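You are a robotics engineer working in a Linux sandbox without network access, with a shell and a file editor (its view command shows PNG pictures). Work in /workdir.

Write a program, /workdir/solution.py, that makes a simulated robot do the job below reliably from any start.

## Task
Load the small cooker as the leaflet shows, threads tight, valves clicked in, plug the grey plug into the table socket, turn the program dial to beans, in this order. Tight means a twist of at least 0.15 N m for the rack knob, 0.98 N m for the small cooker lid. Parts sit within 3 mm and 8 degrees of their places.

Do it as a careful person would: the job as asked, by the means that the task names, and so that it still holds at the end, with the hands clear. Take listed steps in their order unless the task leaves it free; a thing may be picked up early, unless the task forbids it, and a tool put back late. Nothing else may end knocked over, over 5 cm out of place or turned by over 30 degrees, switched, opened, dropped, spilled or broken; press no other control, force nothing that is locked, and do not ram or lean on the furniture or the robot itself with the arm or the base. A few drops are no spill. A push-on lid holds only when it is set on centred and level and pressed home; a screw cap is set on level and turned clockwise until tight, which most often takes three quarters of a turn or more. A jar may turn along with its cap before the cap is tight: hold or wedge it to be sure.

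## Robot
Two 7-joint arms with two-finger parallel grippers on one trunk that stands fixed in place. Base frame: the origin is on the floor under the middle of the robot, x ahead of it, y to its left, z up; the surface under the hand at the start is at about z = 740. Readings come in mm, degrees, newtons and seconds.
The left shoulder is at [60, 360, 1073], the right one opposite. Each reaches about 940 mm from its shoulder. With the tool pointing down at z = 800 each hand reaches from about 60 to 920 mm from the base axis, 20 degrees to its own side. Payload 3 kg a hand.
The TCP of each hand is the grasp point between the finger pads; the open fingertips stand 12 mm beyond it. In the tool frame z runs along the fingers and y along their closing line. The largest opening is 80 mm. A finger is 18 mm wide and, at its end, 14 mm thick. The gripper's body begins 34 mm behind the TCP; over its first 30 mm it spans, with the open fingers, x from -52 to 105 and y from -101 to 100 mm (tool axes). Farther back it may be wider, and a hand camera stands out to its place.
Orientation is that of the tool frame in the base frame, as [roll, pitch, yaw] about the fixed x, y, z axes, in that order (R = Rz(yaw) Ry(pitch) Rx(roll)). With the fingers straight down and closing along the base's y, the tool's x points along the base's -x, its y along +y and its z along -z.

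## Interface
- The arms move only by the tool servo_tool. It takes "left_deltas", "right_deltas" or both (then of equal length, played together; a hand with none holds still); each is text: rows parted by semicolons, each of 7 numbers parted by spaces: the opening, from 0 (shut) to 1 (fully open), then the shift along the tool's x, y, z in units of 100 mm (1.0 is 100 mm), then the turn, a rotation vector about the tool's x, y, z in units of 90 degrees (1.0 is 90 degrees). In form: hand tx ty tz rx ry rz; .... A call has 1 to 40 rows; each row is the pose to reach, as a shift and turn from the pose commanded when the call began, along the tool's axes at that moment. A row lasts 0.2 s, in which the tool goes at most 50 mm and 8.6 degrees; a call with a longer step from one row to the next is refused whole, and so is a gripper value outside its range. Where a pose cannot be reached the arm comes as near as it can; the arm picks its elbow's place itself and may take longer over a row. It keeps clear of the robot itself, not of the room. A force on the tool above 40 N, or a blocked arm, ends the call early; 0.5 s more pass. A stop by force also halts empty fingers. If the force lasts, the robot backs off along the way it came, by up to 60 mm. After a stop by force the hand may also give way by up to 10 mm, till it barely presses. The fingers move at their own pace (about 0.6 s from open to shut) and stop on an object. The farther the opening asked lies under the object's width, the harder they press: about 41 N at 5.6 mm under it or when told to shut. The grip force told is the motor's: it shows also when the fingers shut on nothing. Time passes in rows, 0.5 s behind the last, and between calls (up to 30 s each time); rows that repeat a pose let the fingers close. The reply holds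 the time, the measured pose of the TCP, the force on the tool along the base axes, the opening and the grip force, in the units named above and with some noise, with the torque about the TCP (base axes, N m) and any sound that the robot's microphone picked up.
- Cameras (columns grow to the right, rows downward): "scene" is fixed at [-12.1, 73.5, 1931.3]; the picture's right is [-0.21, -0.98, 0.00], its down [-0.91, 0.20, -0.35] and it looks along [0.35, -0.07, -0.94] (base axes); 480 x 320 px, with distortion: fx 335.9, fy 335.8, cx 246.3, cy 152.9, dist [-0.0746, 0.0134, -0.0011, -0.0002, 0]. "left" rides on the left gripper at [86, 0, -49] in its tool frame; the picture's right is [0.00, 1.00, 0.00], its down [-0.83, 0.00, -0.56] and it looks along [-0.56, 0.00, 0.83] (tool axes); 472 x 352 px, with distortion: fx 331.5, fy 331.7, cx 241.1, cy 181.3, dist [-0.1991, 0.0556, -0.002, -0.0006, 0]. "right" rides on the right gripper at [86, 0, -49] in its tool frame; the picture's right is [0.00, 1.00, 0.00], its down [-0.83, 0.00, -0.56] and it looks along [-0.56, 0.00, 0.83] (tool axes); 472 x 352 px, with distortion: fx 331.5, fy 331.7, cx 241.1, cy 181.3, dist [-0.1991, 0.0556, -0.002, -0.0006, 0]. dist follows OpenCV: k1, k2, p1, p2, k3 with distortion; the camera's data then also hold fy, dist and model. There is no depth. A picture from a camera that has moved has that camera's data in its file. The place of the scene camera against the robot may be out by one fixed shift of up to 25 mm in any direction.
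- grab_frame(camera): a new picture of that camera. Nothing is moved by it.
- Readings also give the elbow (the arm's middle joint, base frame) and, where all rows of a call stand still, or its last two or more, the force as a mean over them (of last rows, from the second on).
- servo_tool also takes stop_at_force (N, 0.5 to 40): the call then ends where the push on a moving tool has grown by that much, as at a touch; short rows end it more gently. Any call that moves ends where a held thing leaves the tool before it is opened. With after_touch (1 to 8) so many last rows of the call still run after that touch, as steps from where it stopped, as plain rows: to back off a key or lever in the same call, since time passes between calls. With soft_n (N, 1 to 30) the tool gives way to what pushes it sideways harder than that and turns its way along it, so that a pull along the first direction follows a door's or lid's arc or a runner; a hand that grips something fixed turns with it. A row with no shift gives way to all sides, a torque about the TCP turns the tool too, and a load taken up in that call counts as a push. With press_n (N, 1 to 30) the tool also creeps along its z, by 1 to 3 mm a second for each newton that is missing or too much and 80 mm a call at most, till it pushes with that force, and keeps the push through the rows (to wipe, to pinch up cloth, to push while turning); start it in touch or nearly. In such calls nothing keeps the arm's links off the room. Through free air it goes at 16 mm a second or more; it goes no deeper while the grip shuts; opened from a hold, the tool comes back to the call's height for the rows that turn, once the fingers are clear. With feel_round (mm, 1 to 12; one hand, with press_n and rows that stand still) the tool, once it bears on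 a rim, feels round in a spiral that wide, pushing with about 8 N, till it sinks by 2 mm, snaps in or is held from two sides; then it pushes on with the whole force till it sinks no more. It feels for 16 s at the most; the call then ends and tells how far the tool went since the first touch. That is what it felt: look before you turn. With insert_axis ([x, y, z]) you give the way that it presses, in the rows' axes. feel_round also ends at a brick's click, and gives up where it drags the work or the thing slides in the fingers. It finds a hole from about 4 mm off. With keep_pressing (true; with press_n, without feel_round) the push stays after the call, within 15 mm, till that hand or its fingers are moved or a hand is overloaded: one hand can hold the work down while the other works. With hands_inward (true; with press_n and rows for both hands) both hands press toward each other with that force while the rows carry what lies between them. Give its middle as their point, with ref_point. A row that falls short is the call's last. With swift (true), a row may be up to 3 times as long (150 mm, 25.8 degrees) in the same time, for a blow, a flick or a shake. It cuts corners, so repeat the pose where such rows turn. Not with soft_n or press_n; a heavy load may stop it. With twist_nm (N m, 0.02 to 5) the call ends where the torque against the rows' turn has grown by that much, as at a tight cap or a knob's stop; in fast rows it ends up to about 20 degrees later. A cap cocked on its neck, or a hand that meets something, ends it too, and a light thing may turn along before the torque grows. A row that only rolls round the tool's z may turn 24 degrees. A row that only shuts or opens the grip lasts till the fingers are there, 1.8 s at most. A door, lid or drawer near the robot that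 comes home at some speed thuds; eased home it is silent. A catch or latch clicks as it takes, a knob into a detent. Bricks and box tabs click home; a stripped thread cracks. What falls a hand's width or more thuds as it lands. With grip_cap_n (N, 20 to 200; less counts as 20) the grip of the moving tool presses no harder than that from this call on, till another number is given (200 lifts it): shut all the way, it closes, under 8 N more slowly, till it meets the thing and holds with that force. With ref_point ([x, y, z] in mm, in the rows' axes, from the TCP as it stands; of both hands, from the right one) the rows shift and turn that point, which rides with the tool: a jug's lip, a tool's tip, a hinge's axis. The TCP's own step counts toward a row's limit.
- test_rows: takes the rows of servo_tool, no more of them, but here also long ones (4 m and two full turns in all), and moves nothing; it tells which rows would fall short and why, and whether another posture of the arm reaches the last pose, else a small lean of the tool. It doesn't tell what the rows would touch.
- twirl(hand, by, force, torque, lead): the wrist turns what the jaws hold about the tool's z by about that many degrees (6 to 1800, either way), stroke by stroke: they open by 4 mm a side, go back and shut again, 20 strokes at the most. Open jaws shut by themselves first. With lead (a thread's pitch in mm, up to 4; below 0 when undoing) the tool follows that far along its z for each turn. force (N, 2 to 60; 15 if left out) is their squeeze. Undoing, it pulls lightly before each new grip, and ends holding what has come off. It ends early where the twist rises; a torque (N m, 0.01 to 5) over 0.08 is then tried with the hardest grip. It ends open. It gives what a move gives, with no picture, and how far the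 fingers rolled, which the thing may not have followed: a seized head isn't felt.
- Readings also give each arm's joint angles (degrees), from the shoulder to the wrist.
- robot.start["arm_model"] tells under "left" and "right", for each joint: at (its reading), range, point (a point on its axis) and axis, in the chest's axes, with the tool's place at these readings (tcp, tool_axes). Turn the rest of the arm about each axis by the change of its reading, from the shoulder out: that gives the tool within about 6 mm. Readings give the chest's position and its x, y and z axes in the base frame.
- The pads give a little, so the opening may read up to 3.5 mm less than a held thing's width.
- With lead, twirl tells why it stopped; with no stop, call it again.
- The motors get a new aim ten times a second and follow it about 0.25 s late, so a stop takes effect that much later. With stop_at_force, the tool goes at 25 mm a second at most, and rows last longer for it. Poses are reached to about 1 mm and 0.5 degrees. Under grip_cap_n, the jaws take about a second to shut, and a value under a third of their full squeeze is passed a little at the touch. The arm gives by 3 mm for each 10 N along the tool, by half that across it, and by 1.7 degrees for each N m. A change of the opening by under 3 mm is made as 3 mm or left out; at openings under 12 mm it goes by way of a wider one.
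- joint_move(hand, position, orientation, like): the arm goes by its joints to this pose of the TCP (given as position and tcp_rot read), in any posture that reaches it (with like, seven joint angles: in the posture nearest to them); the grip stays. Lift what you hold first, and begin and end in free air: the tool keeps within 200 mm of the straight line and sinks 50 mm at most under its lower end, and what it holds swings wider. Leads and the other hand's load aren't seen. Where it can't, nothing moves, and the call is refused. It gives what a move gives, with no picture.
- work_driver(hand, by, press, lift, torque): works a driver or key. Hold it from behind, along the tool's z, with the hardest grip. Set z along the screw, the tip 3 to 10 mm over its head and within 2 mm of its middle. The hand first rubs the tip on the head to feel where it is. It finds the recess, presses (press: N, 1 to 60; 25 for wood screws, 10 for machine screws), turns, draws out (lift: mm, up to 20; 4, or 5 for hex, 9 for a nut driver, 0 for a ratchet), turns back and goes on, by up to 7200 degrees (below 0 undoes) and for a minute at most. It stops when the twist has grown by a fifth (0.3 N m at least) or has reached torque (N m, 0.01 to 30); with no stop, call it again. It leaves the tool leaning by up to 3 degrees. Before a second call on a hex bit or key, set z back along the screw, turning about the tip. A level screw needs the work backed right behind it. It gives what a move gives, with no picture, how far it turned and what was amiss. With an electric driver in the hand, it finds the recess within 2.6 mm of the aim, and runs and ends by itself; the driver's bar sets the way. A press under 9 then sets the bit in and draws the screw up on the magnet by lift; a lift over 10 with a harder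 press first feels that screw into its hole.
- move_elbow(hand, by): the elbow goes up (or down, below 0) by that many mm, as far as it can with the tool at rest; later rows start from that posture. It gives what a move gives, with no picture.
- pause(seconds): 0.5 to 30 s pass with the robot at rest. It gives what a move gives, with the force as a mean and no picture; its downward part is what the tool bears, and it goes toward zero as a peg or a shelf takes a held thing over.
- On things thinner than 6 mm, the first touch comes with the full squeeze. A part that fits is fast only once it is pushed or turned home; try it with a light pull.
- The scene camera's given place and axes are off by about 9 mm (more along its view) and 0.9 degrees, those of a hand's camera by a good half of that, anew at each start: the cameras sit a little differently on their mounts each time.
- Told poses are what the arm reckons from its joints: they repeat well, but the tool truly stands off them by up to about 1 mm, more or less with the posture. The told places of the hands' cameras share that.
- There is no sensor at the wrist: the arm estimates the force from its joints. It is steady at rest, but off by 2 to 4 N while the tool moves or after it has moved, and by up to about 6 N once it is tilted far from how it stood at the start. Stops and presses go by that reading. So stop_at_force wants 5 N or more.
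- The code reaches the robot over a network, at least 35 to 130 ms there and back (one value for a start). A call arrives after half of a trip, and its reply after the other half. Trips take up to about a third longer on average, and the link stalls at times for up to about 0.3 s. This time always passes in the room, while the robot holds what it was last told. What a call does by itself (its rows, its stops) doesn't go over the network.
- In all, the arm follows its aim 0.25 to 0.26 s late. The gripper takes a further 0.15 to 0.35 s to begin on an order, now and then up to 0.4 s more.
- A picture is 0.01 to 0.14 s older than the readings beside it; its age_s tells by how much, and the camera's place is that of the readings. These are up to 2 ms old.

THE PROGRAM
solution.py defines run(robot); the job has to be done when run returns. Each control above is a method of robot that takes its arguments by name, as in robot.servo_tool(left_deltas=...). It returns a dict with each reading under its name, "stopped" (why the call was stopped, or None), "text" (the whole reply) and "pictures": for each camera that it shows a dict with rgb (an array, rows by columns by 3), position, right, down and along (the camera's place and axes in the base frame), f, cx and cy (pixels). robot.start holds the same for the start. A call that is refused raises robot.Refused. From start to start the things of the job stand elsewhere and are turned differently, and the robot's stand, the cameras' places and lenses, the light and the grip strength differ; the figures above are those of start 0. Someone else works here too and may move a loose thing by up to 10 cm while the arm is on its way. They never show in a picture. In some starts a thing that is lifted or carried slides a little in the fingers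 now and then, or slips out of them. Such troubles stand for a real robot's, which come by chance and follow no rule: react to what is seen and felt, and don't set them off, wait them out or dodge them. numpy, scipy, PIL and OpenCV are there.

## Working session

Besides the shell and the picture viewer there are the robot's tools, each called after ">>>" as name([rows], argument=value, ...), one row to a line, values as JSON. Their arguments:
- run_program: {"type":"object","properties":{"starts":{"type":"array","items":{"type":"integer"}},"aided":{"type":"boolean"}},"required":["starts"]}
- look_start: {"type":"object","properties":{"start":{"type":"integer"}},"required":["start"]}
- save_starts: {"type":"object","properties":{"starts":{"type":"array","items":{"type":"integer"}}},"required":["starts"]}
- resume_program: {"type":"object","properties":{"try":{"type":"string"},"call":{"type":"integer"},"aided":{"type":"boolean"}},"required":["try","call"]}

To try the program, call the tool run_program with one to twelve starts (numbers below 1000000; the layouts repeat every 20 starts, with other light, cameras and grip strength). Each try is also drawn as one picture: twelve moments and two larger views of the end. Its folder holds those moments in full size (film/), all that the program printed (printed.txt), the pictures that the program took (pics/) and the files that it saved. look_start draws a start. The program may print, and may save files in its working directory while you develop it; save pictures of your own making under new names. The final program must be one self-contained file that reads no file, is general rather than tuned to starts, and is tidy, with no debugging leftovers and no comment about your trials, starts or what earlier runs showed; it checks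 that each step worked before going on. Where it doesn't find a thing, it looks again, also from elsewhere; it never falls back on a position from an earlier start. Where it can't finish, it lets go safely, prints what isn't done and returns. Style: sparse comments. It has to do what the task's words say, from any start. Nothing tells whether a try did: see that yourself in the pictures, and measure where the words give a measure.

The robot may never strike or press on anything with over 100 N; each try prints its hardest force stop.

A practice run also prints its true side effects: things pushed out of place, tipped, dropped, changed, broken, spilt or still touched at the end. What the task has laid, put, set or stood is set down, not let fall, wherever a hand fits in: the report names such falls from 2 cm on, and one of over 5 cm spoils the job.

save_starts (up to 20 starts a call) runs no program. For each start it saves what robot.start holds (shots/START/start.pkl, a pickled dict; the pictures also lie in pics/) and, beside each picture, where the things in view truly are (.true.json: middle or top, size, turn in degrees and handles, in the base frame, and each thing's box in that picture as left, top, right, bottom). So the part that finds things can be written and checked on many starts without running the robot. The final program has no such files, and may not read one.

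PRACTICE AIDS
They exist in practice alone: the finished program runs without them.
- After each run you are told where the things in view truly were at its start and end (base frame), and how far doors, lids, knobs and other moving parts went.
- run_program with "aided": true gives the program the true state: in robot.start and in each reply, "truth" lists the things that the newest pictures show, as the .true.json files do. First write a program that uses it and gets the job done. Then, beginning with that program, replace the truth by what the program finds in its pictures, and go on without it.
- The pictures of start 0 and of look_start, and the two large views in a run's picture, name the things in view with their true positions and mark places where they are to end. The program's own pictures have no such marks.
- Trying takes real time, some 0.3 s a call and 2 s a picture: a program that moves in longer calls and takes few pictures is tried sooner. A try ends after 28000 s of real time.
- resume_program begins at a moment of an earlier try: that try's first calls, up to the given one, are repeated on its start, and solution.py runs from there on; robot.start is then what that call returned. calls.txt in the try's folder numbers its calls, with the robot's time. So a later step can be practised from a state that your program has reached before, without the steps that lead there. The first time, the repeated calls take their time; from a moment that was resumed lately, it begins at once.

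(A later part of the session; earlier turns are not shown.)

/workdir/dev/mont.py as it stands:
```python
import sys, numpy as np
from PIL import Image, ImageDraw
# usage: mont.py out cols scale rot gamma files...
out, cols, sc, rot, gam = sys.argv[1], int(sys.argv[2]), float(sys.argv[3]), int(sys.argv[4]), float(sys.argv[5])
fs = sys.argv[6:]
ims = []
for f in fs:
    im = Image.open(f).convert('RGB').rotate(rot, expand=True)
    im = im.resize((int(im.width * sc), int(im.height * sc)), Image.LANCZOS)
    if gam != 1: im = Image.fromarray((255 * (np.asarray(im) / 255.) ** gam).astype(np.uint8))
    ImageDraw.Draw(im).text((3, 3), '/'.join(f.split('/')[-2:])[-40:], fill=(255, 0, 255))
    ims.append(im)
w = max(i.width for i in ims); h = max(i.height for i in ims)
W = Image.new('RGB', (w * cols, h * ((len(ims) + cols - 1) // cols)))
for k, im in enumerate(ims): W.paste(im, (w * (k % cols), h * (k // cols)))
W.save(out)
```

>>> run_program(starts=[30,31,32,33,34,35,36,37,38,39], aided=true)

```text
start 30: the program crashed; ended at 0 s after 1 calls; force stops 0; side effects: none; picture: runs/013_start30/film.png
truly, at the start (base frame, mm): small inner pot middle [701.0, 232.0, 810.0], turned -89.0 degrees; bean pan middle [656.0, 464.0, 761.0], turned -124.0 degrees; rice pan middle [419.0, 387.0, 761.0], turned -4.0 degrees; drip cup middle [422.0, -60.0, 761.0], turned 172.0 degrees; rice spoon middle [478.0, -604.0, 747.0], turned -86.0 degrees; rack knob middle [407.0, -204.0, 751.0], turned 127.0 degrees; small cooker lid middle [447.0, -385.0, 786.0], turned 6.0 degrees; steam valve middle [418.0, 3.0, 752.0], turned 47.0 degrees; float valve middle [510.0, 139.0, 747.0], turned -178.0 degrees; grey plug middle [685.0, -494.0, 752.0], turned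 -90.0 degrees; table socket middle [792.0, -494.0, 787.0], turned -90.0 degrees; program dial middle [463.0, -74.0, 827.0], turned to 0.0 degrees (shut 0.0, open 210.0); small cooker middle [588.0, -76.0, 832.0], turned -90.0 degrees; small cooker cord middle [677.0, -324.0, 748.0]; pin block middle [370.0, -109.0, 748.0], turned -90.0 degrees; leaflet middle [878.0, -74.0, 1033.0], turned -90.0 degrees
truly, at the end (base frame, mm): small inner pot middle [701.0, 232.0, 810.0], turned -89.0 degrees; bean pan middle [656.0, 464.0, 761.0], turned -124.0 degrees; rice pan middle [419.0, 387.0, 761.0], turned -4.0 degrees; drip cup middle [422.0, -60.0, 761.0], turned 172.0 degrees; rice spoon middle [478.0, -604.0, 747.0], turned -86.0 degrees; rack knob middle [407.0, -204.0, 751.0], turned 127.0 degrees; small cooker lid middle [447.0, -385.0, 786.0], turned 6.0 degrees; steam valve middle [418.0, 3.0, 752.0], turned 47.0 degrees; float valve middle [510.0, 139.0, 747.0], turned -178.0 degrees; grey plug middle [685.0, -494.0, 752.0], turned -90.0 degrees; table socket middle [792.0, -494.0, 787.0], turned -90.0 degrees; program dial middle [463.0, -74.0, 827.0], turned to 0.0 degrees (shut 0.0, open 210.0); small cooker middle [588.0, -76.0, 832.0], turned -90.0 degrees; small cooker cord middle [677.0, -324.0, 748.0]; pin block middle [370.0, -109.0, 748.0], turned -90.0 degrees; leaflet middle [878.0, -74.0, 1033.0], turned -90.0 degrees
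truly, parts that move: program dial turns from 0 (shut) to 210 (open) degrees: 0 at the start, 0 to 0 on the way, 0 at the end
Traceback (most recent call last):
  File "solution.py", line 342, in call
    reply = getattr(self.robot, control)(**arguments)
Refused: 1.0025 is not a number from 0 to 1

During handling of the above exception, another exception occurred:

Traceback (most recent call last):
  File "solution.py", line 1299, in run
    views(j.left, outer(1), 'o'); views(j.right, outer(-1), 'o'); views(j.right, inner(-1), 'i'); views(j.right, close(-1), 'c'); j.park(j.right)
    ~~~~~^^^^^^^^^^^^^^^^^^^^^^^
  File "solution.py", line 1293, in views
    arm.travel(T); snap(arm, '%s%s%d' % (arm.side[0].upper(), tag, i))
    ~~~~~~~~~~^^^
  File "solution.py", line 434, in travel
    reply = self.play(routes[choice] + [goal])
  File "solution.py", line 381, in play
    reply = self.link.call('servo_tool', **self.rows(poses[i:i + 40]), **options)
  File "solution.py", line 1263, in call
    r = _call(self, control, **a); note_truth(r)
  File "solution.py", line 344, in call
    raise Failed('%s was refused: %s' % (control, refusal))
<run_path>.Failed: servo_tool was refused: 1.0025 is not a number from 0 to 1

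start 31: the program ran to its end; ended at 44 s after 26 calls; force stops 0; side effects: none; picture: runs/013_start31/film.png
truly, at the start (base frame, mm): small inner pot middle [645.0, 245.0, 810.0], turned -92.0 degrees; pan rack middle [347.0, 242.0, 796.0], turned 41.0 degrees; bean pan middle [581.0, 492.0, 761.0], turned -15.0 degrees; rice pan middle [374.0, 457.0, 761.0], turned 86.0 degrees; drip cup middle [364.0, -109.0, 761.0], turned -176.0 degrees; rice spoon middle [467.0, -543.0, 747.0], turned -104.0 degrees; rack knob middle [371.0, -11.0, 751.0], turned -101.0 degrees; small cooker lid middle [395.0, -339.0, 786.0], turned -54.0 degrees; steam valve middle [248.0, -28.0, 752.0], turned 6.0 degrees; grey plug middle [635.0, -444.0, 752.0], turned -90.0 degrees; table socket middle [742.0, -444.0, 787.0], turned -90.0 degrees; program dial middle [413.0, -24.0, 827.0], turned to 0.0 degrees (shut 0.0, open 210.0); leaflet middle [828.0, -24.0, 1033.0], turned -90.0 degrees; small cooker middle [538.0, -26.0, 832.0], turned -90.0 degrees; small cooker cord middle [626.0, -274.0, 748.0]
truly, at the end (base frame, mm): small inner pot middle [645.0, 245.0, 810.0], turned -92.0 degrees; pan rack middle [347.0, 242.0, 796.0], turned 41.0 degrees; bean pan middle [581.0, 492.0, 761.0], turned -15.0 degrees; rice pan middle [374.0, 457.0, 761.0], turned 86.0 degrees; drip cup middle [364.0, -109.0, 761.0], turned -176.0 degrees; rice spoon middle [467.0, -543.0, 747.0], turned -104.0 degrees; rack knob middle [371.0, -11.0, 751.0], turned -101.0 degrees; small cooker lid middle [395.0, -339.0, 786.0], turned -54.0 degrees; steam valve middle [248.0, -28.0, 752.0], turned 6.0 degrees; grey plug middle [635.0, -444.0, 752.0], turned -90.0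 degrees; table socket middle [742.0, -444.0, 787.0], turned -90.0 degrees; program dial middle [413.0, -24.0, 827.0], turned to 0.0 degrees (shut 0.0, open 210.0); small cooker middle [538.0, -26.0, 832.0], turned -90.0 degrees; leaflet middle [828.0, -24.0, 1033.0], turned -90.0 degrees; pin block middle [320.0, -59.0, 748.0], turned -90.0 degrees
truly, parts that move: program dial turns from 0 (shut) to 210 (open) degrees: 0 at the start, 0 to 0 on the way, 0 at the end

start 32: the program crashed; ended at 0 s after 1 calls; force stops 0; side effects: none; picture: runs/013_start32/film.png
truly, at the start (base frame, mm): small inner pot middle [740.0, 294.0, 810.0], turned -96.0 degrees; pan rack middle [458.0, 289.0, 796.0], turned -76.0 degrees; bean pan middle [657.0, 516.0, 761.0], turned -94.0 degrees; rice pan middle [445.0, 510.0, 761.0], turned -85.0 degrees; drip cup middle [473.0, -62.0, 761.0], turned -105.0 degrees; rice spoon middle [479.0, -483.0, 747.0], turned -96.0 degrees; rack knob middle [444.0, 45.0, 751.0], turned 20.0 degrees; small cooker lid middle [495.0, -289.0, 786.0], turned -54.0 degrees; steam valve middle [576.0, 249.0, 752.0], turned -168.0 degrees; float valve middle [422.0, 173.0, 747.0], turned -132.0 degrees; grey plug middle [735.0, -394.0, 752.0], turned -90.0 degrees; table socket middle [842.0, -394.0, 787.0], turned -90.0 degrees; program dial middle [513.0, 26.0, 827.0], turned to 0.0 degrees (shut 0.0, open 210.0); small cooker cord middle [727.0, -224.0, 748.0]; small cooker middle [638.0, 24.0, 832.0], turned -90.0 degrees; pin block middle [420.0, -9.0, 748.0], turned -90.0 degrees
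truly, at the end (base frame, mm): small inner pot middle [740.0, 294.0, 810.0], turned -96.0 degrees; pan rack middle [458.0, 289.0, 796.0], turned -76.0 degrees; bean pan middle [657.0, 516.0, 761.0], turned -94.0 degrees; rice pan middle [445.0, 510.0, 761.0], turned -85.0 degrees; drip cup middle [473.0, -62.0, 761.0], turned -105.0 degrees; rice spoon middle [479.0, -483.0, 747.0], turned -96.0 degrees; rack knob middle [444.0, 45.0, 751.0], turned 20.0 degrees; small cooker lid middle [495.0, -289.0, 786.0], turned -54.0 degrees; steam valve middle [576.0, 249.0, 752.0], turned -168.0 degrees; float valve middle [422.0, 173.0, 747.0], turned -132.0 degrees; grey plug middle [735.0, -394.0, 752.0], turned -90.0 degrees; table socket middle [842.0, -394.0, 787.0], turned -90.0 degrees; program dial middle [513.0, 26.0, 827.0], turned to 0.0 degrees (shut 0.0, open 210.0); small cooker cord middle [727.0, -224.0, 748.0]; small cooker middle [638.0, 24.0, 832.0], turned -90.0 degrees; pin block middle [420.0, -9.0, 748.0], turned -90.0 degrees
truly, parts that move: program dial turns from 0 (shut) to 210 (open) degrees: 0 at the start, 0 to 0 on the way, 0 at the end
Traceback (most recent call last):
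  File "solution.py", line 342, in call
    reply = getattr(self.robot, control)(**arguments)
Refused: 1.00125 is not a number from 0 to 1

During handling of the above exception, another exception occurred:

Traceback (most recent call last):
  File "solution.py", line 1299, in run
    views(j.left, outer(1), 'o'); views(j.right, outer(-1), 'o'); views(j.right, inner(-1), 'i'); views(j.right, close(-1), 'c'); j.park(j.right)
    ~~~~~^^^^^^^^^^^^^^^^^^^^^^^
  File "solution.py", line 1293, in views
    arm.travel(T); snap(arm, '%s%s%d' % (arm.side[0].upper(), tag, i))
    ~~~~~~~~~~^^^
  File "solution.py", line 434, in travel
    reply = self.play(routes[choice] + [goal])
  File "solution.py", line 381, in play
    reply = self.link.call('servo_tool', **self.rows(poses[i:i + 40]), **options)
  File "solution.py", line 1263, in call
    r = _call(self, control, **a); note_truth(r)
  File "solution.py", line 344, in call
    raise Failed('%s was refused: %s' % (control, refusal))
<run_path>.Failed: servo_tool was refused: 1.00125 is not a number from 0 to 1

start 33: the program ran to its end; ended at 44 s after 34 calls; force stops 0; side effects: none; picture: runs/013_start33/film.png
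truly, at the start (base frame, mm): small inner pot middle [629.0, 237.0, 810.0], turned -90.0 degrees; pan rack middle [380.0, 224.0, 796.0], turned 102.0 degrees; bean pan middle [600.0, 454.0, 761.0], turned -90.0 degrees; rice pan middle [387.0, 429.0, 761.0], turned -106.0 degrees; rice spoon middle [474.0, -539.0, 747.0], turned -84.0 degrees; rack knob middle [370.0, 92.0, 751.0], turned 94.0 degrees; small cooker lid middle [395.0, -339.0, 786.0], turned -54.0 degrees; steam valve middle [383.0, -30.0, 752.0], turned 176.0 degrees; grey plug middle [635.0, -444.0, 752.0], turned -90.0 degrees; table socket middle [742.0, -444.0, 787.0], turned -90.0 degrees; program dial middle [413.0, -24.0, 827.0], turned to 0.0 degrees (shut 0.0, open 210.0); small cooker middle [538.0, -26.0, 832.0], turned -90.0 degrees; leaflet middle [828.0, -24.0, 1033.0], turned -90.0 degrees; small cooker cord middle [627.0, -274.0, 748.0]
truly, at the end (base frame, mm): small inner pot middle [629.0, 237.0, 810.0], turned -90.0 degrees; pan rack middle [380.0, 224.0, 796.0], turned 102.0 degrees; bean pan middle [600.0, 454.0, 761.0], turned -90.0 degrees; rice pan middle [387.0, 429.0, 761.0], turned -106.0 degrees; drip cup middle [322.0, -120.0, 761.0], turned 10.0 degrees; rice spoon middle [474.0, -539.0, 747.0], turned -84.0 degrees; rack knob middle [370.0, 92.0, 751.0], turned 94.0 degrees; small cooker lid middle [395.0, -339.0, 786.0], turned -54.0 degrees; steam valve middle [383.0, -30.0, 752.0], turned 176.0 degrees; float valve middle [378.0, -107.0, 747.0], turned -180.0 degrees; grey plug middle [635.0, -444.0, 752.0], turned -90.0 degrees; table socket middle [742.0, -444.0, 787.0], turned -90.0 degrees; program dial middle [413.0, -24.0, 827.0], turned to 0.0 degrees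 (shut 0.0, open 210.0); small cooker middle [538.0, -26.0, 832.0], turned -90.0 degrees; leaflet middle [828.0, -24.0, 1033.0], turned -90.0 degrees; pin block middle [320.0, -59.0, 748.0], turned -90.0 degrees
truly, parts that move: program dial turns from 0 (shut) to 210 (open) degrees: 0 at the start, 0 to 0 on the way, 0 at the end
 {}}
spin 1 3 {'stopped': None, 'text': 'every row is in reach', 'every row is in reach': '', 'truth': [{'name': 'small inner pot', 'centre': [629.0, 237.0, 810.0], 'size': [200.0, 200.0, 140.0], 'yaw': -90.0, 'tilt': 0, 'foot_top_z': [740.0, 880.0]}, {'name': 'pan rack', 'centre': [380.0, 224.0, 796.0], 'size': [140.0, 140.0, 112.0], 'yaw': 102.0, 'tilt': 0, 'foot_top_z': [740.0, 852.0]}, {'name': 'bean pan', 'centre': [600.0, 454.0, 761.0], 'size': [164.0, 164.0, 42.0], 'yaw': -90.0, 'tilt': 0, 'foot_top_z': [740.0, 782.0]}, {'name': 'rice pan', 'centre': [387.0, 429.0, 761.0], 'size': [164.0, 164.0, 42.0], 'yaw': -106.0, 'tilt': 0, 'foot_top_z': [740.0, 782.0]}, {'name': 'drip cup', 'centre': [322.0, -120.0, 761.0], 'size': [40.0, 24.0, 42.0], 'yaw': 10.0, 'tilt': 0, 'foot_top_z': [740.0, 782.0]}, {'name': 'rice spoon', 'centre': [474.0, -539.0, 747.0], 'size': [50.0, 14.0, 170.0], 'yaw': -84.0, 'tilt': 90, 'foot_top_z': [740.0, 754.0]}, {'name': 'rack knob', 'centre': [370.0, 92.0, 751.0], 'size': [30.0, 30.0, 22.0], 'yaw': 94.0, 'tilt': 0, 'foot_top_z': [740.0, 762.0]}, {'name': 'small cooker lid', 'centre': [395.0, -339.0, 786.0], 'size': [230.0, 230.0, 92.0], 'yaw': -54.0, 'tilt': 0, 'foot_top_z': [740.0, 832.0], 'handles': [[385.0, -346.0, 821.0]]}, {'name': 'steam valve', 'centre': [383.0, -30.0, 752.0], 'size': [27.0, 27.0, 24.0], 'yaw': 176.0, 'tilt': 0, 'foot_top_z': [740.0, 764.0]}, {'name': 'float valve', 'centre': [378.0,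 -107.0, 747.0], 'size': [14.0, 14.0, 24.0], 'yaw': -180.0, 'tilt': 91, 'foot_top_z': [740.0, 754.0]}, {'name': 'grey plug', 'centre': [635.0, -444.0, 752.0], 'size': [27.0, 24.0, 60.0], 'yaw': -90.0, 'tilt': 90, 'foot_top_z': [740.0, 764.0]}, {'name': 'table socket', 'centre': [742.0, -444.0, 787.0], 'size': [84.0, 84.0, 23.0], 'yaw': -90.0, 'tilt': 90, 'foot_top_z': [745.0, 829.0]}, {'name': 'program dial', 'centre': [413.0, -24.0, 827.0], 'handles': [[407.0, -24.0, 827.0]], 'moves': 'turns', 'axis': [1.0, 0.0, 0.0], 'pivot': [420.0, -24.0, 827.0], 'now': 0.0, 'shut_open': [0.0, 210.0]}, {'name': 'small cooker', 'centre': [538.0, -26.0, 832.0], 'size': [281.0, 234.0, 185.0], 'yaw': -90.0, 'tilt': 0, 'foot_top_z': [740.0, 925.0]}, {'name': 'leaflet', 'centre': [828.0, -24.0, 1033.0], 'size': [420.0, 193.0, 265.0], 'yaw': -90.0, 'tilt': 0, 'foot_top_z': [900.0, 1165.0]}, {'name': 'pin block', 'centre': [320.0, -59.0, 748.0], 'size': [36.0, 36.0, 16.0], 'yaw': -90.0, 'tilt': 0, 'foot_top_z': [740.0, 756.0]}], 'pictures': {}}

start 34: the program ran to its end; ended at 45 s after 26 calls; force stops 0; side effects: none; picture: runs/013_start34/film.png
truly, at the start (base frame, mm): small inner pot middle [572.0, 186.0, 810.0], turned -93.0 degrees; pan rack middle [278.0, 114.0, 796.0], turned 87.0 degrees; bean pan middle [488.0, 426.0, 761.0], turned 101.0 degrees; rice pan middle [280.0, 431.0, 761.0], turned -170.0 degrees; drip cup middle [371.0, -254.0, 761.0], turned 0.0 degrees; rice spoon middle [397.0, -581.0, 747.0], turned -87.0 degrees; rack knob middle [317.0, -18.0, 751.0], turned 146.0 degrees; small cooker lid middle [365.0, -410.0, 786.0], turned -90.0 degrees; steam valve middle [252.0, 225.0, 752.0], turned 68.0 degrees; grey plug middle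 [585.0, -494.0, 752.0], turned -90.0 degrees; table socket middle [692.0, -494.0, 787.0], turned -90.0 degrees; program dial middle [363.0, -74.0, 827.0], turned to 0.0 degrees (shut 0.0, open 210.0); leaflet middle [778.0, -74.0, 1033.0], turned -90.0 degrees; small cooker middle [488.0, -76.0, 832.0], turned -90.0 degrees; small cooker cord middle [577.0, -324.0, 748.0]
truly, at the end (base frame, mm): small inner pot middle [572.0, 186.0, 810.0], turned -93.0 degrees; pan rack middle [278.0, 114.0, 796.0], turned 87.0 degrees; rice pan middle [280.0, 431.0, 761.0], turned -170.0 degrees; drip cup middle [371.0, -254.0, 761.0], turned 0.0 degrees; rice spoon middle [397.0, -581.0, 747.0], turned -87.0 degrees; rack knob middle [317.0, -18.0, 751.0], turned 146.0 degrees; small cooker lid middle [365.0, -410.0, 786.0], turned -90.0 degrees; steam valve middle [252.0, 225.0, 752.0], turned 68.0 degrees; float valve middle [222.0, -72.0, 747.0], turned 3.0 degrees; grey plug middle [585.0, -494.0, 752.0], turned -90.0 degrees; table socket middle [692.0, -494.0, 787.0], turned -90.0 degrees; program dial middle [363.0, -74.0, 827.0], turned to 0.0 degrees (shut 0.0, open 210.0); small cooker middle [488.0, -76.0, 832.0], turned -90.0 degrees; leaflet middle [778.0, -74.0, 1033.0], turned -90.0 degrees; pin block middle [270.0, -109.0, 748.0], turned -90.0 degrees
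truly, parts that move: program dial turns from 0 (shut) to 210 (open) degrees: 0 at the start, 0 to 0 on the way, 0 at the end

start 35: the program ran to its end; ended at 45 s after 33 calls; force stops 0; side effects: none; picture: runs/013_start35/film.png
truly, at the start (base frame, mm): small inner pot middle [636.0, 247.0, 810.0], turned -93.0 degrees; pan rack middle [385.0, 225.0, 796.0], turned -88.0 degrees; bean pan middle [615.0, 494.0, 761.0], turned -50.0 degrees; rice pan middle [377.0, 424.0, 761.0], turned -87.0 degrees; drip cup middle [306.0, 43.0, 761.0], turned -169.0 degrees; rice spoon middle [340.0, -536.0, 747.0], turned -87.0 degrees; rack knob middle [258.0, 376.0, 751.0], turned -5.0 degrees; small cooker lid middle [395.0, -339.0, 786.0], turned -54.0 degrees; steam valve middle [263.0, 265.0, 752.0], turned 87.0 degrees; float valve middle [314.0, -130.0, 747.0], turned -133.0 degrees; grey plug middle [635.0, -444.0, 752.0], turned -90.0 degrees; table socket middle [742.0, -444.0, 787.0], turned -90.0 degrees; program dial middle [413.0, -24.0, 827.0], turned to 0.0 degrees (shut 0.0, open 210.0); leaflet middle [828.0, -24.0, 1033.0], turned -90.0 degrees; small cooker middle [538.0, -26.0, 832.0], turned -90.0 degrees; small cooker cord middle [627.0, -274.0, 748.0]
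truly, at the end (base frame, mm): small inner pot middle [636.0, 247.0, 810.0], turned -93.0 degrees; pan rack middle [385.0, 225.0, 796.0], turned -88.0 degrees; bean pan middle [615.0, 494.0, 761.0], turned -50.0 degrees; rice pan middle [377.0, 424.0, 761.0], turned -87.0 degrees; drip cup middle [306.0, 43.0, 761.0], turned -169.0 degrees; rice spoon middle [340.0, -536.0, 747.0], turned -87.0 degrees; rack knob middle [258.0, 376.0, 751.0], turned -5.0 degrees; small cooker lid middle [395.0, -339.0, 786.0], turned -54.0 degrees; steam valve middle [263.0, 265.0, 752.0], turned 87.0 degrees; float valve middle [314.0, -130.0, 747.0], turned -133.0 degrees; grey plug middle [635.0, -444.0, 752.0], turned -90.0 degrees; table socket middle [742.0, -444.0, 787.0], turned -90.0 degrees; program dial middle [413.0, -24.0, 827.0], turned to 0.0 degrees (shut 0.0, open 210.0); small cooker middle [538.0, -26.0, 832.0], turned -90.0 degrees; leaflet middle [828.0, -24.0, 1033.0], turned -90.0 degrees; pin block middle [320.0, -59.0, 748.0], turned -90.0 degrees
truly, parts that move: program dial turns from 0 (shut) to 210 (open) degrees: 0 at the start, 0 to 0 on the way, 0 at the end
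: {}}
spin 1 3 {'stopped': None, 'text': 'every row is in reach', 'every row is in reach': '', 'truth': [{'name': 'small inner pot', 'centre': [636.0, 247.0, 810.0], 'size': [200.0, 200.0, 140.0], 'yaw': -93.0, 'tilt': 0, 'foot_top_z': [740.0, 880.0]}, {'name': 'pan rack', 'centre': [385.0, 225.0, 796.0], 'size': [140.0, 140.0, 112.0], 'yaw': -88.0, 'tilt': 0, 'foot_top_z': [740.0, 852.0]}, {'name': 'bean pan', 'centre': [615.0, 494.0, 761.0], 'size': [164.0, 164.0, 42.0], 'yaw': -50.0, 'tilt': 0, 'foot_top_z': [740.0, 782.0]}, {'name': 'rice pan', 'centre': [377.0, 424.0, 761.0], 'size': [164.0, 164.0, 42.0], 'yaw': -87.0, 'tilt': 0, 'foot_top_z': [740.0, 782.0]}, {'name': 'drip cup', 'centre': [306.0, 43.0, 761.0], 'size': [40.0, 24.0, 42.0], 'yaw': -169.0, 'tilt': 0, 'foot_top_z': [740.0, 782.0]}, {'name': 'rice spoon', 'centre': [340.0, -536.0, 747.0], 'size': [50.0, 14.0, 170.0], 'yaw': -87.0, 'tilt': 90, 'foot_top_z': [740.0, 754.0]}, {'name': 'rack knob', 'centre': [258.0, 376.0, 751.0], 'size': [30.0, 30.0, 22.0], 'yaw': -5.0, 'tilt': 0, 'foot_top_z': [740.0, 762.0]}, {'name': 'small cooker lid', 'centre': [395.0, -339.0, 786.0], 'size': [230.0, 230.0, 92.0], 'yaw': -54.0, 'tilt': 0, 'foot_top_z': [740.0, 832.0], 'handles': [[385.0, -346.0, 821.0]]}, {'name': 'steam valve', 'centre': [263.0, 265.0, 752.0], 'size': [27.0, 27.0, 24.0], 'yaw': 87.0, 'tilt': 0, 'foot_top_z': [740.0, 764.0]}, {'name': 'float valve', 'centre': [314.0, -130.0, 747.0], 'size': [14.0, 14.0, 24.0], 'yaw': -133.0, 'tilt': 91, 'foot_top_z': [740.0, 754.0]}, {'name': 'grey plug', 'centre': [635.0, -444.0, 752.0], 'size': [27.0, 24.0, 60.0], 'yaw': -90.0, 'tilt': 90, 'foot_top_z': [740.0, 764.0]}, {'name': 'table socket', 'centre': [742.0, -444.0, 787.0], 'size': [84.0, 84.0, 23.0], 'yaw': -90.0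, 'tilt': 90, 'foot_top_z': [745.0, 829.0]}, {'name': 'program dial', 'centre': [413.0, -24.0, 827.0], 'handles': [[407.0, -24.0, 827.0]], 'moves': 'turns', 'axis': [1.0, 0.0, 0.0], 'pivot': [420.0, -24.0, 827.0], 'now': 0.0, 'shut_open': [0.0, 210.0]}, {'name': 'small cooker', 'centre': [538.0, -26.0, 832.0], 'size': [281.0, 234.0, 185.0], 'yaw': -90.0, 'tilt': 0, 'foot_top_z': [740.0, 925.0]}, {'name': 'leaflet', 'centre': [828.0, -24.0, 1033.0], 'size': [420.0, 193.0, 265.0], 'yaw': -90.0, 'tilt': 0, 'foot_top_z': [900.0, 1165.0]}, {'name': 'pin block', 'centre': [320.0, -59.0, 748.0], 'size': [36.0, 36.0, 16.0], 'yaw': -90.0, 'tilt': 0, 'foot_top_z': [740.0, 756.0]}], 'pictures': {}}

start 36: the program crashed; ended at 0 s after 1 calls; force stops 0; side effects: none; picture: runs/013_start36/film.png
truly, at the start (base frame, mm): small inner pot middle [685.0, 215.0, 810.0], turned -95.0 degrees; pan rack middle [371.0, 28.0, 796.0], turned 9.0 degrees; bean pan middle [702.0, 454.0, 761.0], turned 95.0 degrees; rice pan middle [422.0, 369.0, 761.0], turned 11.0 degrees; drip cup middle [333.0, -240.0, 761.0], turned 108.0 degrees; rice spoon middle [482.0, -657.0, 747.0], turned -87.0 degrees; rack knob middle [427.0, 201.0, 751.0], turned -38.0 degrees; small cooker lid middle [437.0, -426.0, 786.0], turned -13.0 degrees; steam valve middle [433.0, 144.0, 752.0], turned 80.0 degrees; float valve middle [435.0, -200.0, 747.0], turned -176.0 degrees; grey plug middle [685.0, -544.0, 752.0], turned -90.0 degrees; table socket middle [792.0, -544.0, 787.0], turned -90.0 degrees; program dial middle [463.0, -124.0, 827.0], turned to 0.0 degrees (shut 0.0, open 210.0); small cooker middle [588.0, -126.0, 832.0], turned -90.0 degrees; leaflet middle [878.0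, -124.0, 1033.0], turned -90.0 degrees; pin block middle [370.0, -159.0, 748.0], turned -90.0 degrees
truly, at the end (base frame, mm): small inner pot middle [685.0, 215.0, 810.0], turned -95.0 degrees; pan rack middle [371.0, 28.0, 796.0], turned 9.0 degrees; bean pan middle [702.0, 454.0, 761.0], turned 95.0 degrees; rice pan middle [422.0, 369.0, 761.0], turned 11.0 degrees; drip cup middle [333.0, -240.0, 761.0], turned 108.0 degrees; rice spoon middle [482.0, -657.0, 747.0], turned -87.0 degrees; rack knob middle [427.0, 201.0, 751.0], turned -38.0 degrees; small cooker lid middle [437.0, -426.0, 786.0], turned -13.0 degrees; steam valve middle [433.0, 144.0, 752.0], turned 80.0 degrees; float valve middle [435.0, -200.0, 747.0], turned -176.0 degrees; grey plug middle [685.0, -544.0, 752.0], turned -90.0 degrees; table socket middle [792.0, -544.0, 787.0], turned -90.0 degrees; program dial middle [463.0, -124.0, 827.0], turned to 0.0 degrees (shut 0.0, open 210.0); small cooker middle [588.0, -126.0, 832.0], turned -90.0 degrees; leaflet middle [878.0, -124.0, 1033.0], turned -90.0 degrees; pin block middle [370.0, -159.0, 748.0], turned -90.0 degrees
truly, parts that move: program dial turns from 0 (shut) to 210 (open) degrees: 0 at the start, 0 to 0 on the way, 0 at the end
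Traceback (most recent call last):
  File "solution.py", line 342, in call
    reply = getattr(self.robot, control)(**arguments)
Refused: 1.00125 is not a number from 0 to 1

During handling of the above exception, another exception occurred:

Traceback (most recent call last):
  File "solution.py", line 1299, in run
    views(j.left, outer(1), 'o'); views(j.right, outer(-1), 'o'); views(j.right, inner(-1), 'i'); views(j.right, close(-1), 'c'); j.park(j.right)
    ~~~~~^^^^^^^^^^^^^^^^^^^^^^^
  File "solution.py", line 1293, in views
    arm.travel(T); snap(arm, '%s%s%d' % (arm.side[0].upper(), tag, i))
    ~~~~~~~~~~^^^
  File "solution.py", line 434, in travel
    reply = self.play(routes[choice] + [goal])
  File "solution.py", line 381, in play
    reply = self.link.call('servo_tool', **self.rows(poses[i:i + 40]), **options)
  File "solution.py", line 1263, in call
    r = _call(self, control, **a); note_truth(r)
  File "solution.py", line 344, in call
    raise Failed('%s was refused: %s' % (control, refusal))
<run_path>.Failed: servo_tool was refused: 1.00125 is not a number from 0 to 1

start 37: the program crashed; ended at 0 s after 1 calls; force stops 0; side effects: none; picture: runs/013_start37/film.png
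truly, at the start (base frame, mm): small inner pot middle [625.0, 302.0, 810.0], turned -102.0 degrees; pan rack middle [334.0, 276.0, 796.0], turned -86.0 degrees; bean pan middle [581.0, 541.0, 761.0], turned 165.0 degrees; rice pan middle [339.0, 500.0, 761.0], turned 116.0 degrees; drip cup middle [302.0, -82.0, 761.0], turned 30.0 degrees; rice spoon middle [438.0, -494.0, 747.0], turned -77.0 degrees; rack knob middle [259.0, 123.0, 751.0], turned 149.0 degrees; small cooker lid middle [395.0, -289.0, 786.0], turned -54.0 degrees; steam valve middle [345.0, 107.0, 752.0], turned -54.0 degrees; grey plug middle [635.0, -394.0, 752.0], turned -90.0 degrees; table socket middle [742.0, -394.0, 787.0], turned -90.0 degrees; program dial middle [413.0, 26.0, 827.0], turned to 0.0 degrees (shut 0.0, open 210.0); small cooker middle [538.0, 24.0, 832.0], turned -90.0 degrees; small cooker cord middle [626.0, -224.0, 748.0]; leaflet middle [828.0, 26.0, 1033.0], turned -90.0 degrees; pin block middle [320.0, -9.0, 748.0], turned -90.0 degrees
truly, at the end (base frame, mm): small inner pot middle [625.0, 302.0, 810.0], turned -102.0 degrees; pan rack middle [334.0, 276.0, 796.0], turned -86.0 degrees; bean pan middle [581.0, 541.0, 761.0], turned 165.0 degrees; rice pan middle [339.0, 500.0, 761.0], turned 116.0 degrees; drip cup middle [302.0, -82.0, 761.0], turned 30.0 degrees; rice spoon middle [438.0, -494.0, 747.0], turned -77.0 degrees; rack knob middle [259.0, 123.0, 751.0], turned 149.0 degrees; small cooker lid middle [395.0, -289.0, 786.0], turned -54.0 degrees; steam valve middle [345.0, 107.0, 752.0], turned -54.0 degrees; grey plug middle [635.0, -394.0, 752.0], turned -90.0 degrees; table socket middle [742.0, -394.0, 787.0], turned -90.0 degrees; program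 dial middle [413.0, 26.0, 827.0], turned to 0.0 degrees (shut 0.0, open 210.0); small cooker middle [538.0, 24.0, 832.0], turned -90.0 degrees; small cooker cord middle [626.0, -224.0, 748.0]; leaflet middle [828.0, 26.0, 1033.0], turned -90.0 degrees; pin block middle [320.0, -9.0, 748.0], turned -90.0 degrees
truly, parts that move: program dial turns from 0 (shut) to 210 (open) degrees: 0 at the start, 0 to 0 on the way, 0 at the end
Traceback (most recent call last):
  File "solution.py", line 342, in call
    reply = getattr(self.robot, control)(**arguments)
Refused: 1.00125 is not a number from 0 to 1

During handling of the above exception, another exception occurred:

Traceback (most recent call last):
  File "solution.py", line 1299, in run
    views(j.left, outer(1), 'o'); views(j.right, outer(-1), 'o'); views(j.right, inner(-1), 'i'); views(j.right, close(-1), 'c'); j.park(j.right)
    ~~~~~^^^^^^^^^^^^^^^^^^^^^^^
  File "solution.py", line 1293, in views
    arm.travel(T); snap(arm, '%s%s%d' % (arm.side[0].upper(), tag, i))
    ~~~~~~~~~~^^^
  File "solution.py", line 434, in travel
    reply = self.play(routes[choice] + [goal])
  File "solution.py", line 381, in play
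    reply = self.link.call('servo_tool', **self.rows(poses[i:i + 40]), **options)
  File "solution.py", line 1263, in call
    r = _call(self, control, **a); note_truth(r)
  File "solution.py", line 344, in call
    raise Failed('%s was refused: %s' % (control, refusal))
<run_path>.Failed: servo_tool was refused: 1.00125 is not a number from 0 to 1

start 38: the program ran to its end; ended at 46 s after 26 calls; force stops 0; side effects: none; picture: runs/013_start38/film.png
truly, at the start (base frame, mm): small inner pot middle [646.0, 239.0, 810.0], turned -85.0 degrees; pan rack middle [398.0, 301.0, 796.0], turned 103.0 degrees; bean pan middle [650.0, 476.0, 761.0], turned -21.0 degrees; rice pan middle [419.0, 504.0, 761.0], turned -168.0 degrees; drip cup middle [430.0, 170.0, 761.0], turned 113.0 degrees; rack knob middle [337.0, -132.0, 751.0], turned 153.0 degrees; small cooker lid middle [395.0, -339.0, 786.0], turned -54.0 degrees; steam valve middle [263.0, 171.0, 752.0], turned 176.0 degrees; grey plug middle [635.0, -444.0, 752.0], turned -90.0 degrees; table socket middle [742.0, -444.0, 787.0], turned -90.0 degrees; program dial middle [413.0, -24.0, 827.0], turned to 0.0 degrees (shut 0.0, open 210.0); small cooker middle [538.0, -26.0, 832.0], turned -90.0 degrees; leaflet middle [828.0, -24.0, 1033.0], turned -90.0 degrees; small cooker cord middle [627.0, -274.0, 748.0]; pin block middle [320.0, -59.0, 748.0], turned -90.0 degrees
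truly, at the end (base frame, mm): small inner pot middle [646.0, 239.0, 810.0], turned -85.0 degrees; pan rack middle [398.0, 301.0, 796.0], turned 103.0 degrees; bean pan middle [650.0, 476.0, 761.0], turned -21.0 degrees; drip cup middle [430.0, 170.0, 761.0], turned 113.0 degrees; rice spoon middle [515.0, -553.0, 747.0], turned -108.0 degrees; rack knob middle [337.0, -132.0, 751.0], turned 153.0 degrees; small cooker lid middle [395.0, -339.0, 786.0], turned -54.0 degrees; steam valve middle [263.0, 171.0, 752.0], turned 176.0 degrees; float valve middle [350.0, 27.0, 747.0], turned -105.0 degrees; grey plug middle [635.0, -444.0, 752.0], turned -90.0 degrees; table socket middle [742.0, -444.0, 787.0], turned -90.0 degrees; program dial middle [413.0, -24.0, 827.0], turned to 0.0 degrees (shut 0.0, open 210.0); small cooker middle [538.0, -26.0, 832.0], turned -90.0 degrees; leaflet middle [828.0, -24.0, 1033.0], turned -90.0 degrees; pin block middle [320.0, -59.0, 748.0], turned -90.0 degrees
truly, parts that move: program dial turns from 0 (shut) to 210 (open) degrees: 0 at the start, 0 to 0 on the way, 0 at the end

start 39: the program ran to its end; ended at 45 s after 26 calls; force stops 0; side effects: none; picture: runs/013_start39/film.png
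truly, at the start (base frame, mm): small inner pot middle [632.0, 288.0, 810.0], turned -93.0 degrees; pan rack middle [407.0, 287.0, 796.0], turned -153.0 degrees; bean pan middle [699.0, 570.0, 761.0], turned 35.0 degrees; rice pan middle [397.0, 501.0, 761.0], turned -93.0 degrees; drip cup middle [322.0, 79.0, 761.0], turned -177.0 degrees; rice spoon middle [515.0, -484.0, 747.0], turned -91.0 degrees; rack knob middle [314.0, -53.0, 751.0], turned 156.0 degrees; small cooker lid middle [445.0, -289.0, 786.0], turned -54.0 degrees; steam valve middle [404.0, 64.0, 752.0], turned 169.0 degrees; grey plug middle [685.0, -394.0, 752.0], turned -90.0 degrees; table socket middle [792.0, -394.0, 787.0], turned -90.0 degrees; program dial middle [463.0, 26.0, 827.0], turned to 0.0 degrees (shut 0.0, open 210.0); small cooker cord middle [676.0, -224.0, 748.0]; small cooker middle [588.0, 24.0, 832.0], turned -90.0 degrees; leaflet middle [878.0, 26.0, 1033.0], turned -90.0 degrees
truly, at the end (base frame, mm): small inner pot middle [632.0, 288.0, 810.0], turned -93.0 degrees; pan rack middle [407.0, 287.0, 796.0], turned -153.0 degrees; bean pan middle [699.0, 570.0, 761.0], turned 35.0 degrees; rice pan middle [397.0, 501.0, 761.0], turned -93.0 degrees; drip cup middle [322.0, 79.0, 761.0], turned -177.0 degrees; rice spoon middle [515.0, -484.0, 747.0], turned -91.0 degrees; rack knob middle [314.0, -53.0, 751.0], turned 156.0 degrees; small cooker lid middle [445.0, -289.0, 786.0], turned -54.0 degrees; steam valve middle [404.0, 64.0, 752.0], turned 169.0 degrees; float valve middle [430.0, -26.0, 747.0], turned 30.0 degrees; grey plug middle [685.0, -394.0, 752.0], turned -90.0 degrees; table socket middle [792.0, -394.0, 787.0], turned -90.0 degrees; program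 dial middle [463.0, 26.0, 827.0], turned to 0.0 degrees (shut 0.0, open 210.0); small cooker middle [588.0, 24.0, 832.0], turned -90.0 degrees; leaflet middle [878.0, 26.0, 1033.0], turned -90.0 degrees; pin block middle [370.0, -9.0, 748.0], turned -90.0 degrees
truly, parts that move: program dial turns from 0 (shut) to 210 (open) degrees: 0 at the start, 0 to 0 on the way, 0 at the end
```

```bash
cd /workdir
sed -e "s/'truth': .*//" runs/012_start20/printed.txt | cut -c1-900; python dev/mont.py tmp/m.png 4 1 180 0.8 runs/012_start24/*_[LR]*.png
```

```text
fine 0 10 {'stopped': None, 'text': 'every row is in reach', 'every row is in reach': '', 
fine 1 1 {'stopped': None, 'text': 'every row is in reach', 'every row is in reach': '', 
far 0 16 {'stopped': None, 'text': 'left hand would fall short: row 10, 11, 12, 13, 14, 15, 16 (row 10: the arm is stretched; short by 45.0 mm and 5.0 degrees; no clear posture reaches the last pose from here)', 'left hand would fall short': 'row 10, 11, 12, 13, 14, 15, 16 (row 10: the arm is stretched; short by 45.0 mm and 5.0 degrees; no clear posture reaches the last pose from here)', 
far 1 1 {'stopped': None, 'text': 'left hand would fall short: row 1 (row 1: the arm is stretched; short by 305.0 mm and 33.0 degrees; no clear posture reaches the last pose from here)', 'left hand would fall short': 'row 1 (row 1: the arm is stretched; short by 305.0 mm and 33.0 degrees; no clear posture reaches the last pose from here)', 
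base 0 15 {'stopped': None, 'text': 'left hand would fall short: row 13, 14, 15 (row 13: the arm would meet the other arm; short by 10.0 mm and 0.0 degrees; no clear posture reaches the last pose from here)', 'left hand would fall short': 'row 13, 14, 15 (row 13: the arm would meet the other arm; short by 10.0 mm and 0.0 degrees; no clear posture reaches the last pose from here)', 
base 1 2 {'stopped': None, 'text': 'left hand would fall short: row 2 (row 2: the arm would meet the other arm; short by 91.0 mm and 0.0 degrees; no clear posture reaches the last pose from here)', 'left hand would fall short': 'row 2 (row 2: the arm would meet the other arm; short by 91.0 mm and 0.0 degrees; no clear posture reaches the last pose from here)', 
spin 0 39 {'stopped': None, 'text': 'every row is in reach', 'every row is in reach': '', 
spin 1 3 {'stopped': None, 'text': 'every row is in reach', 'every row is in reach': '', 
```

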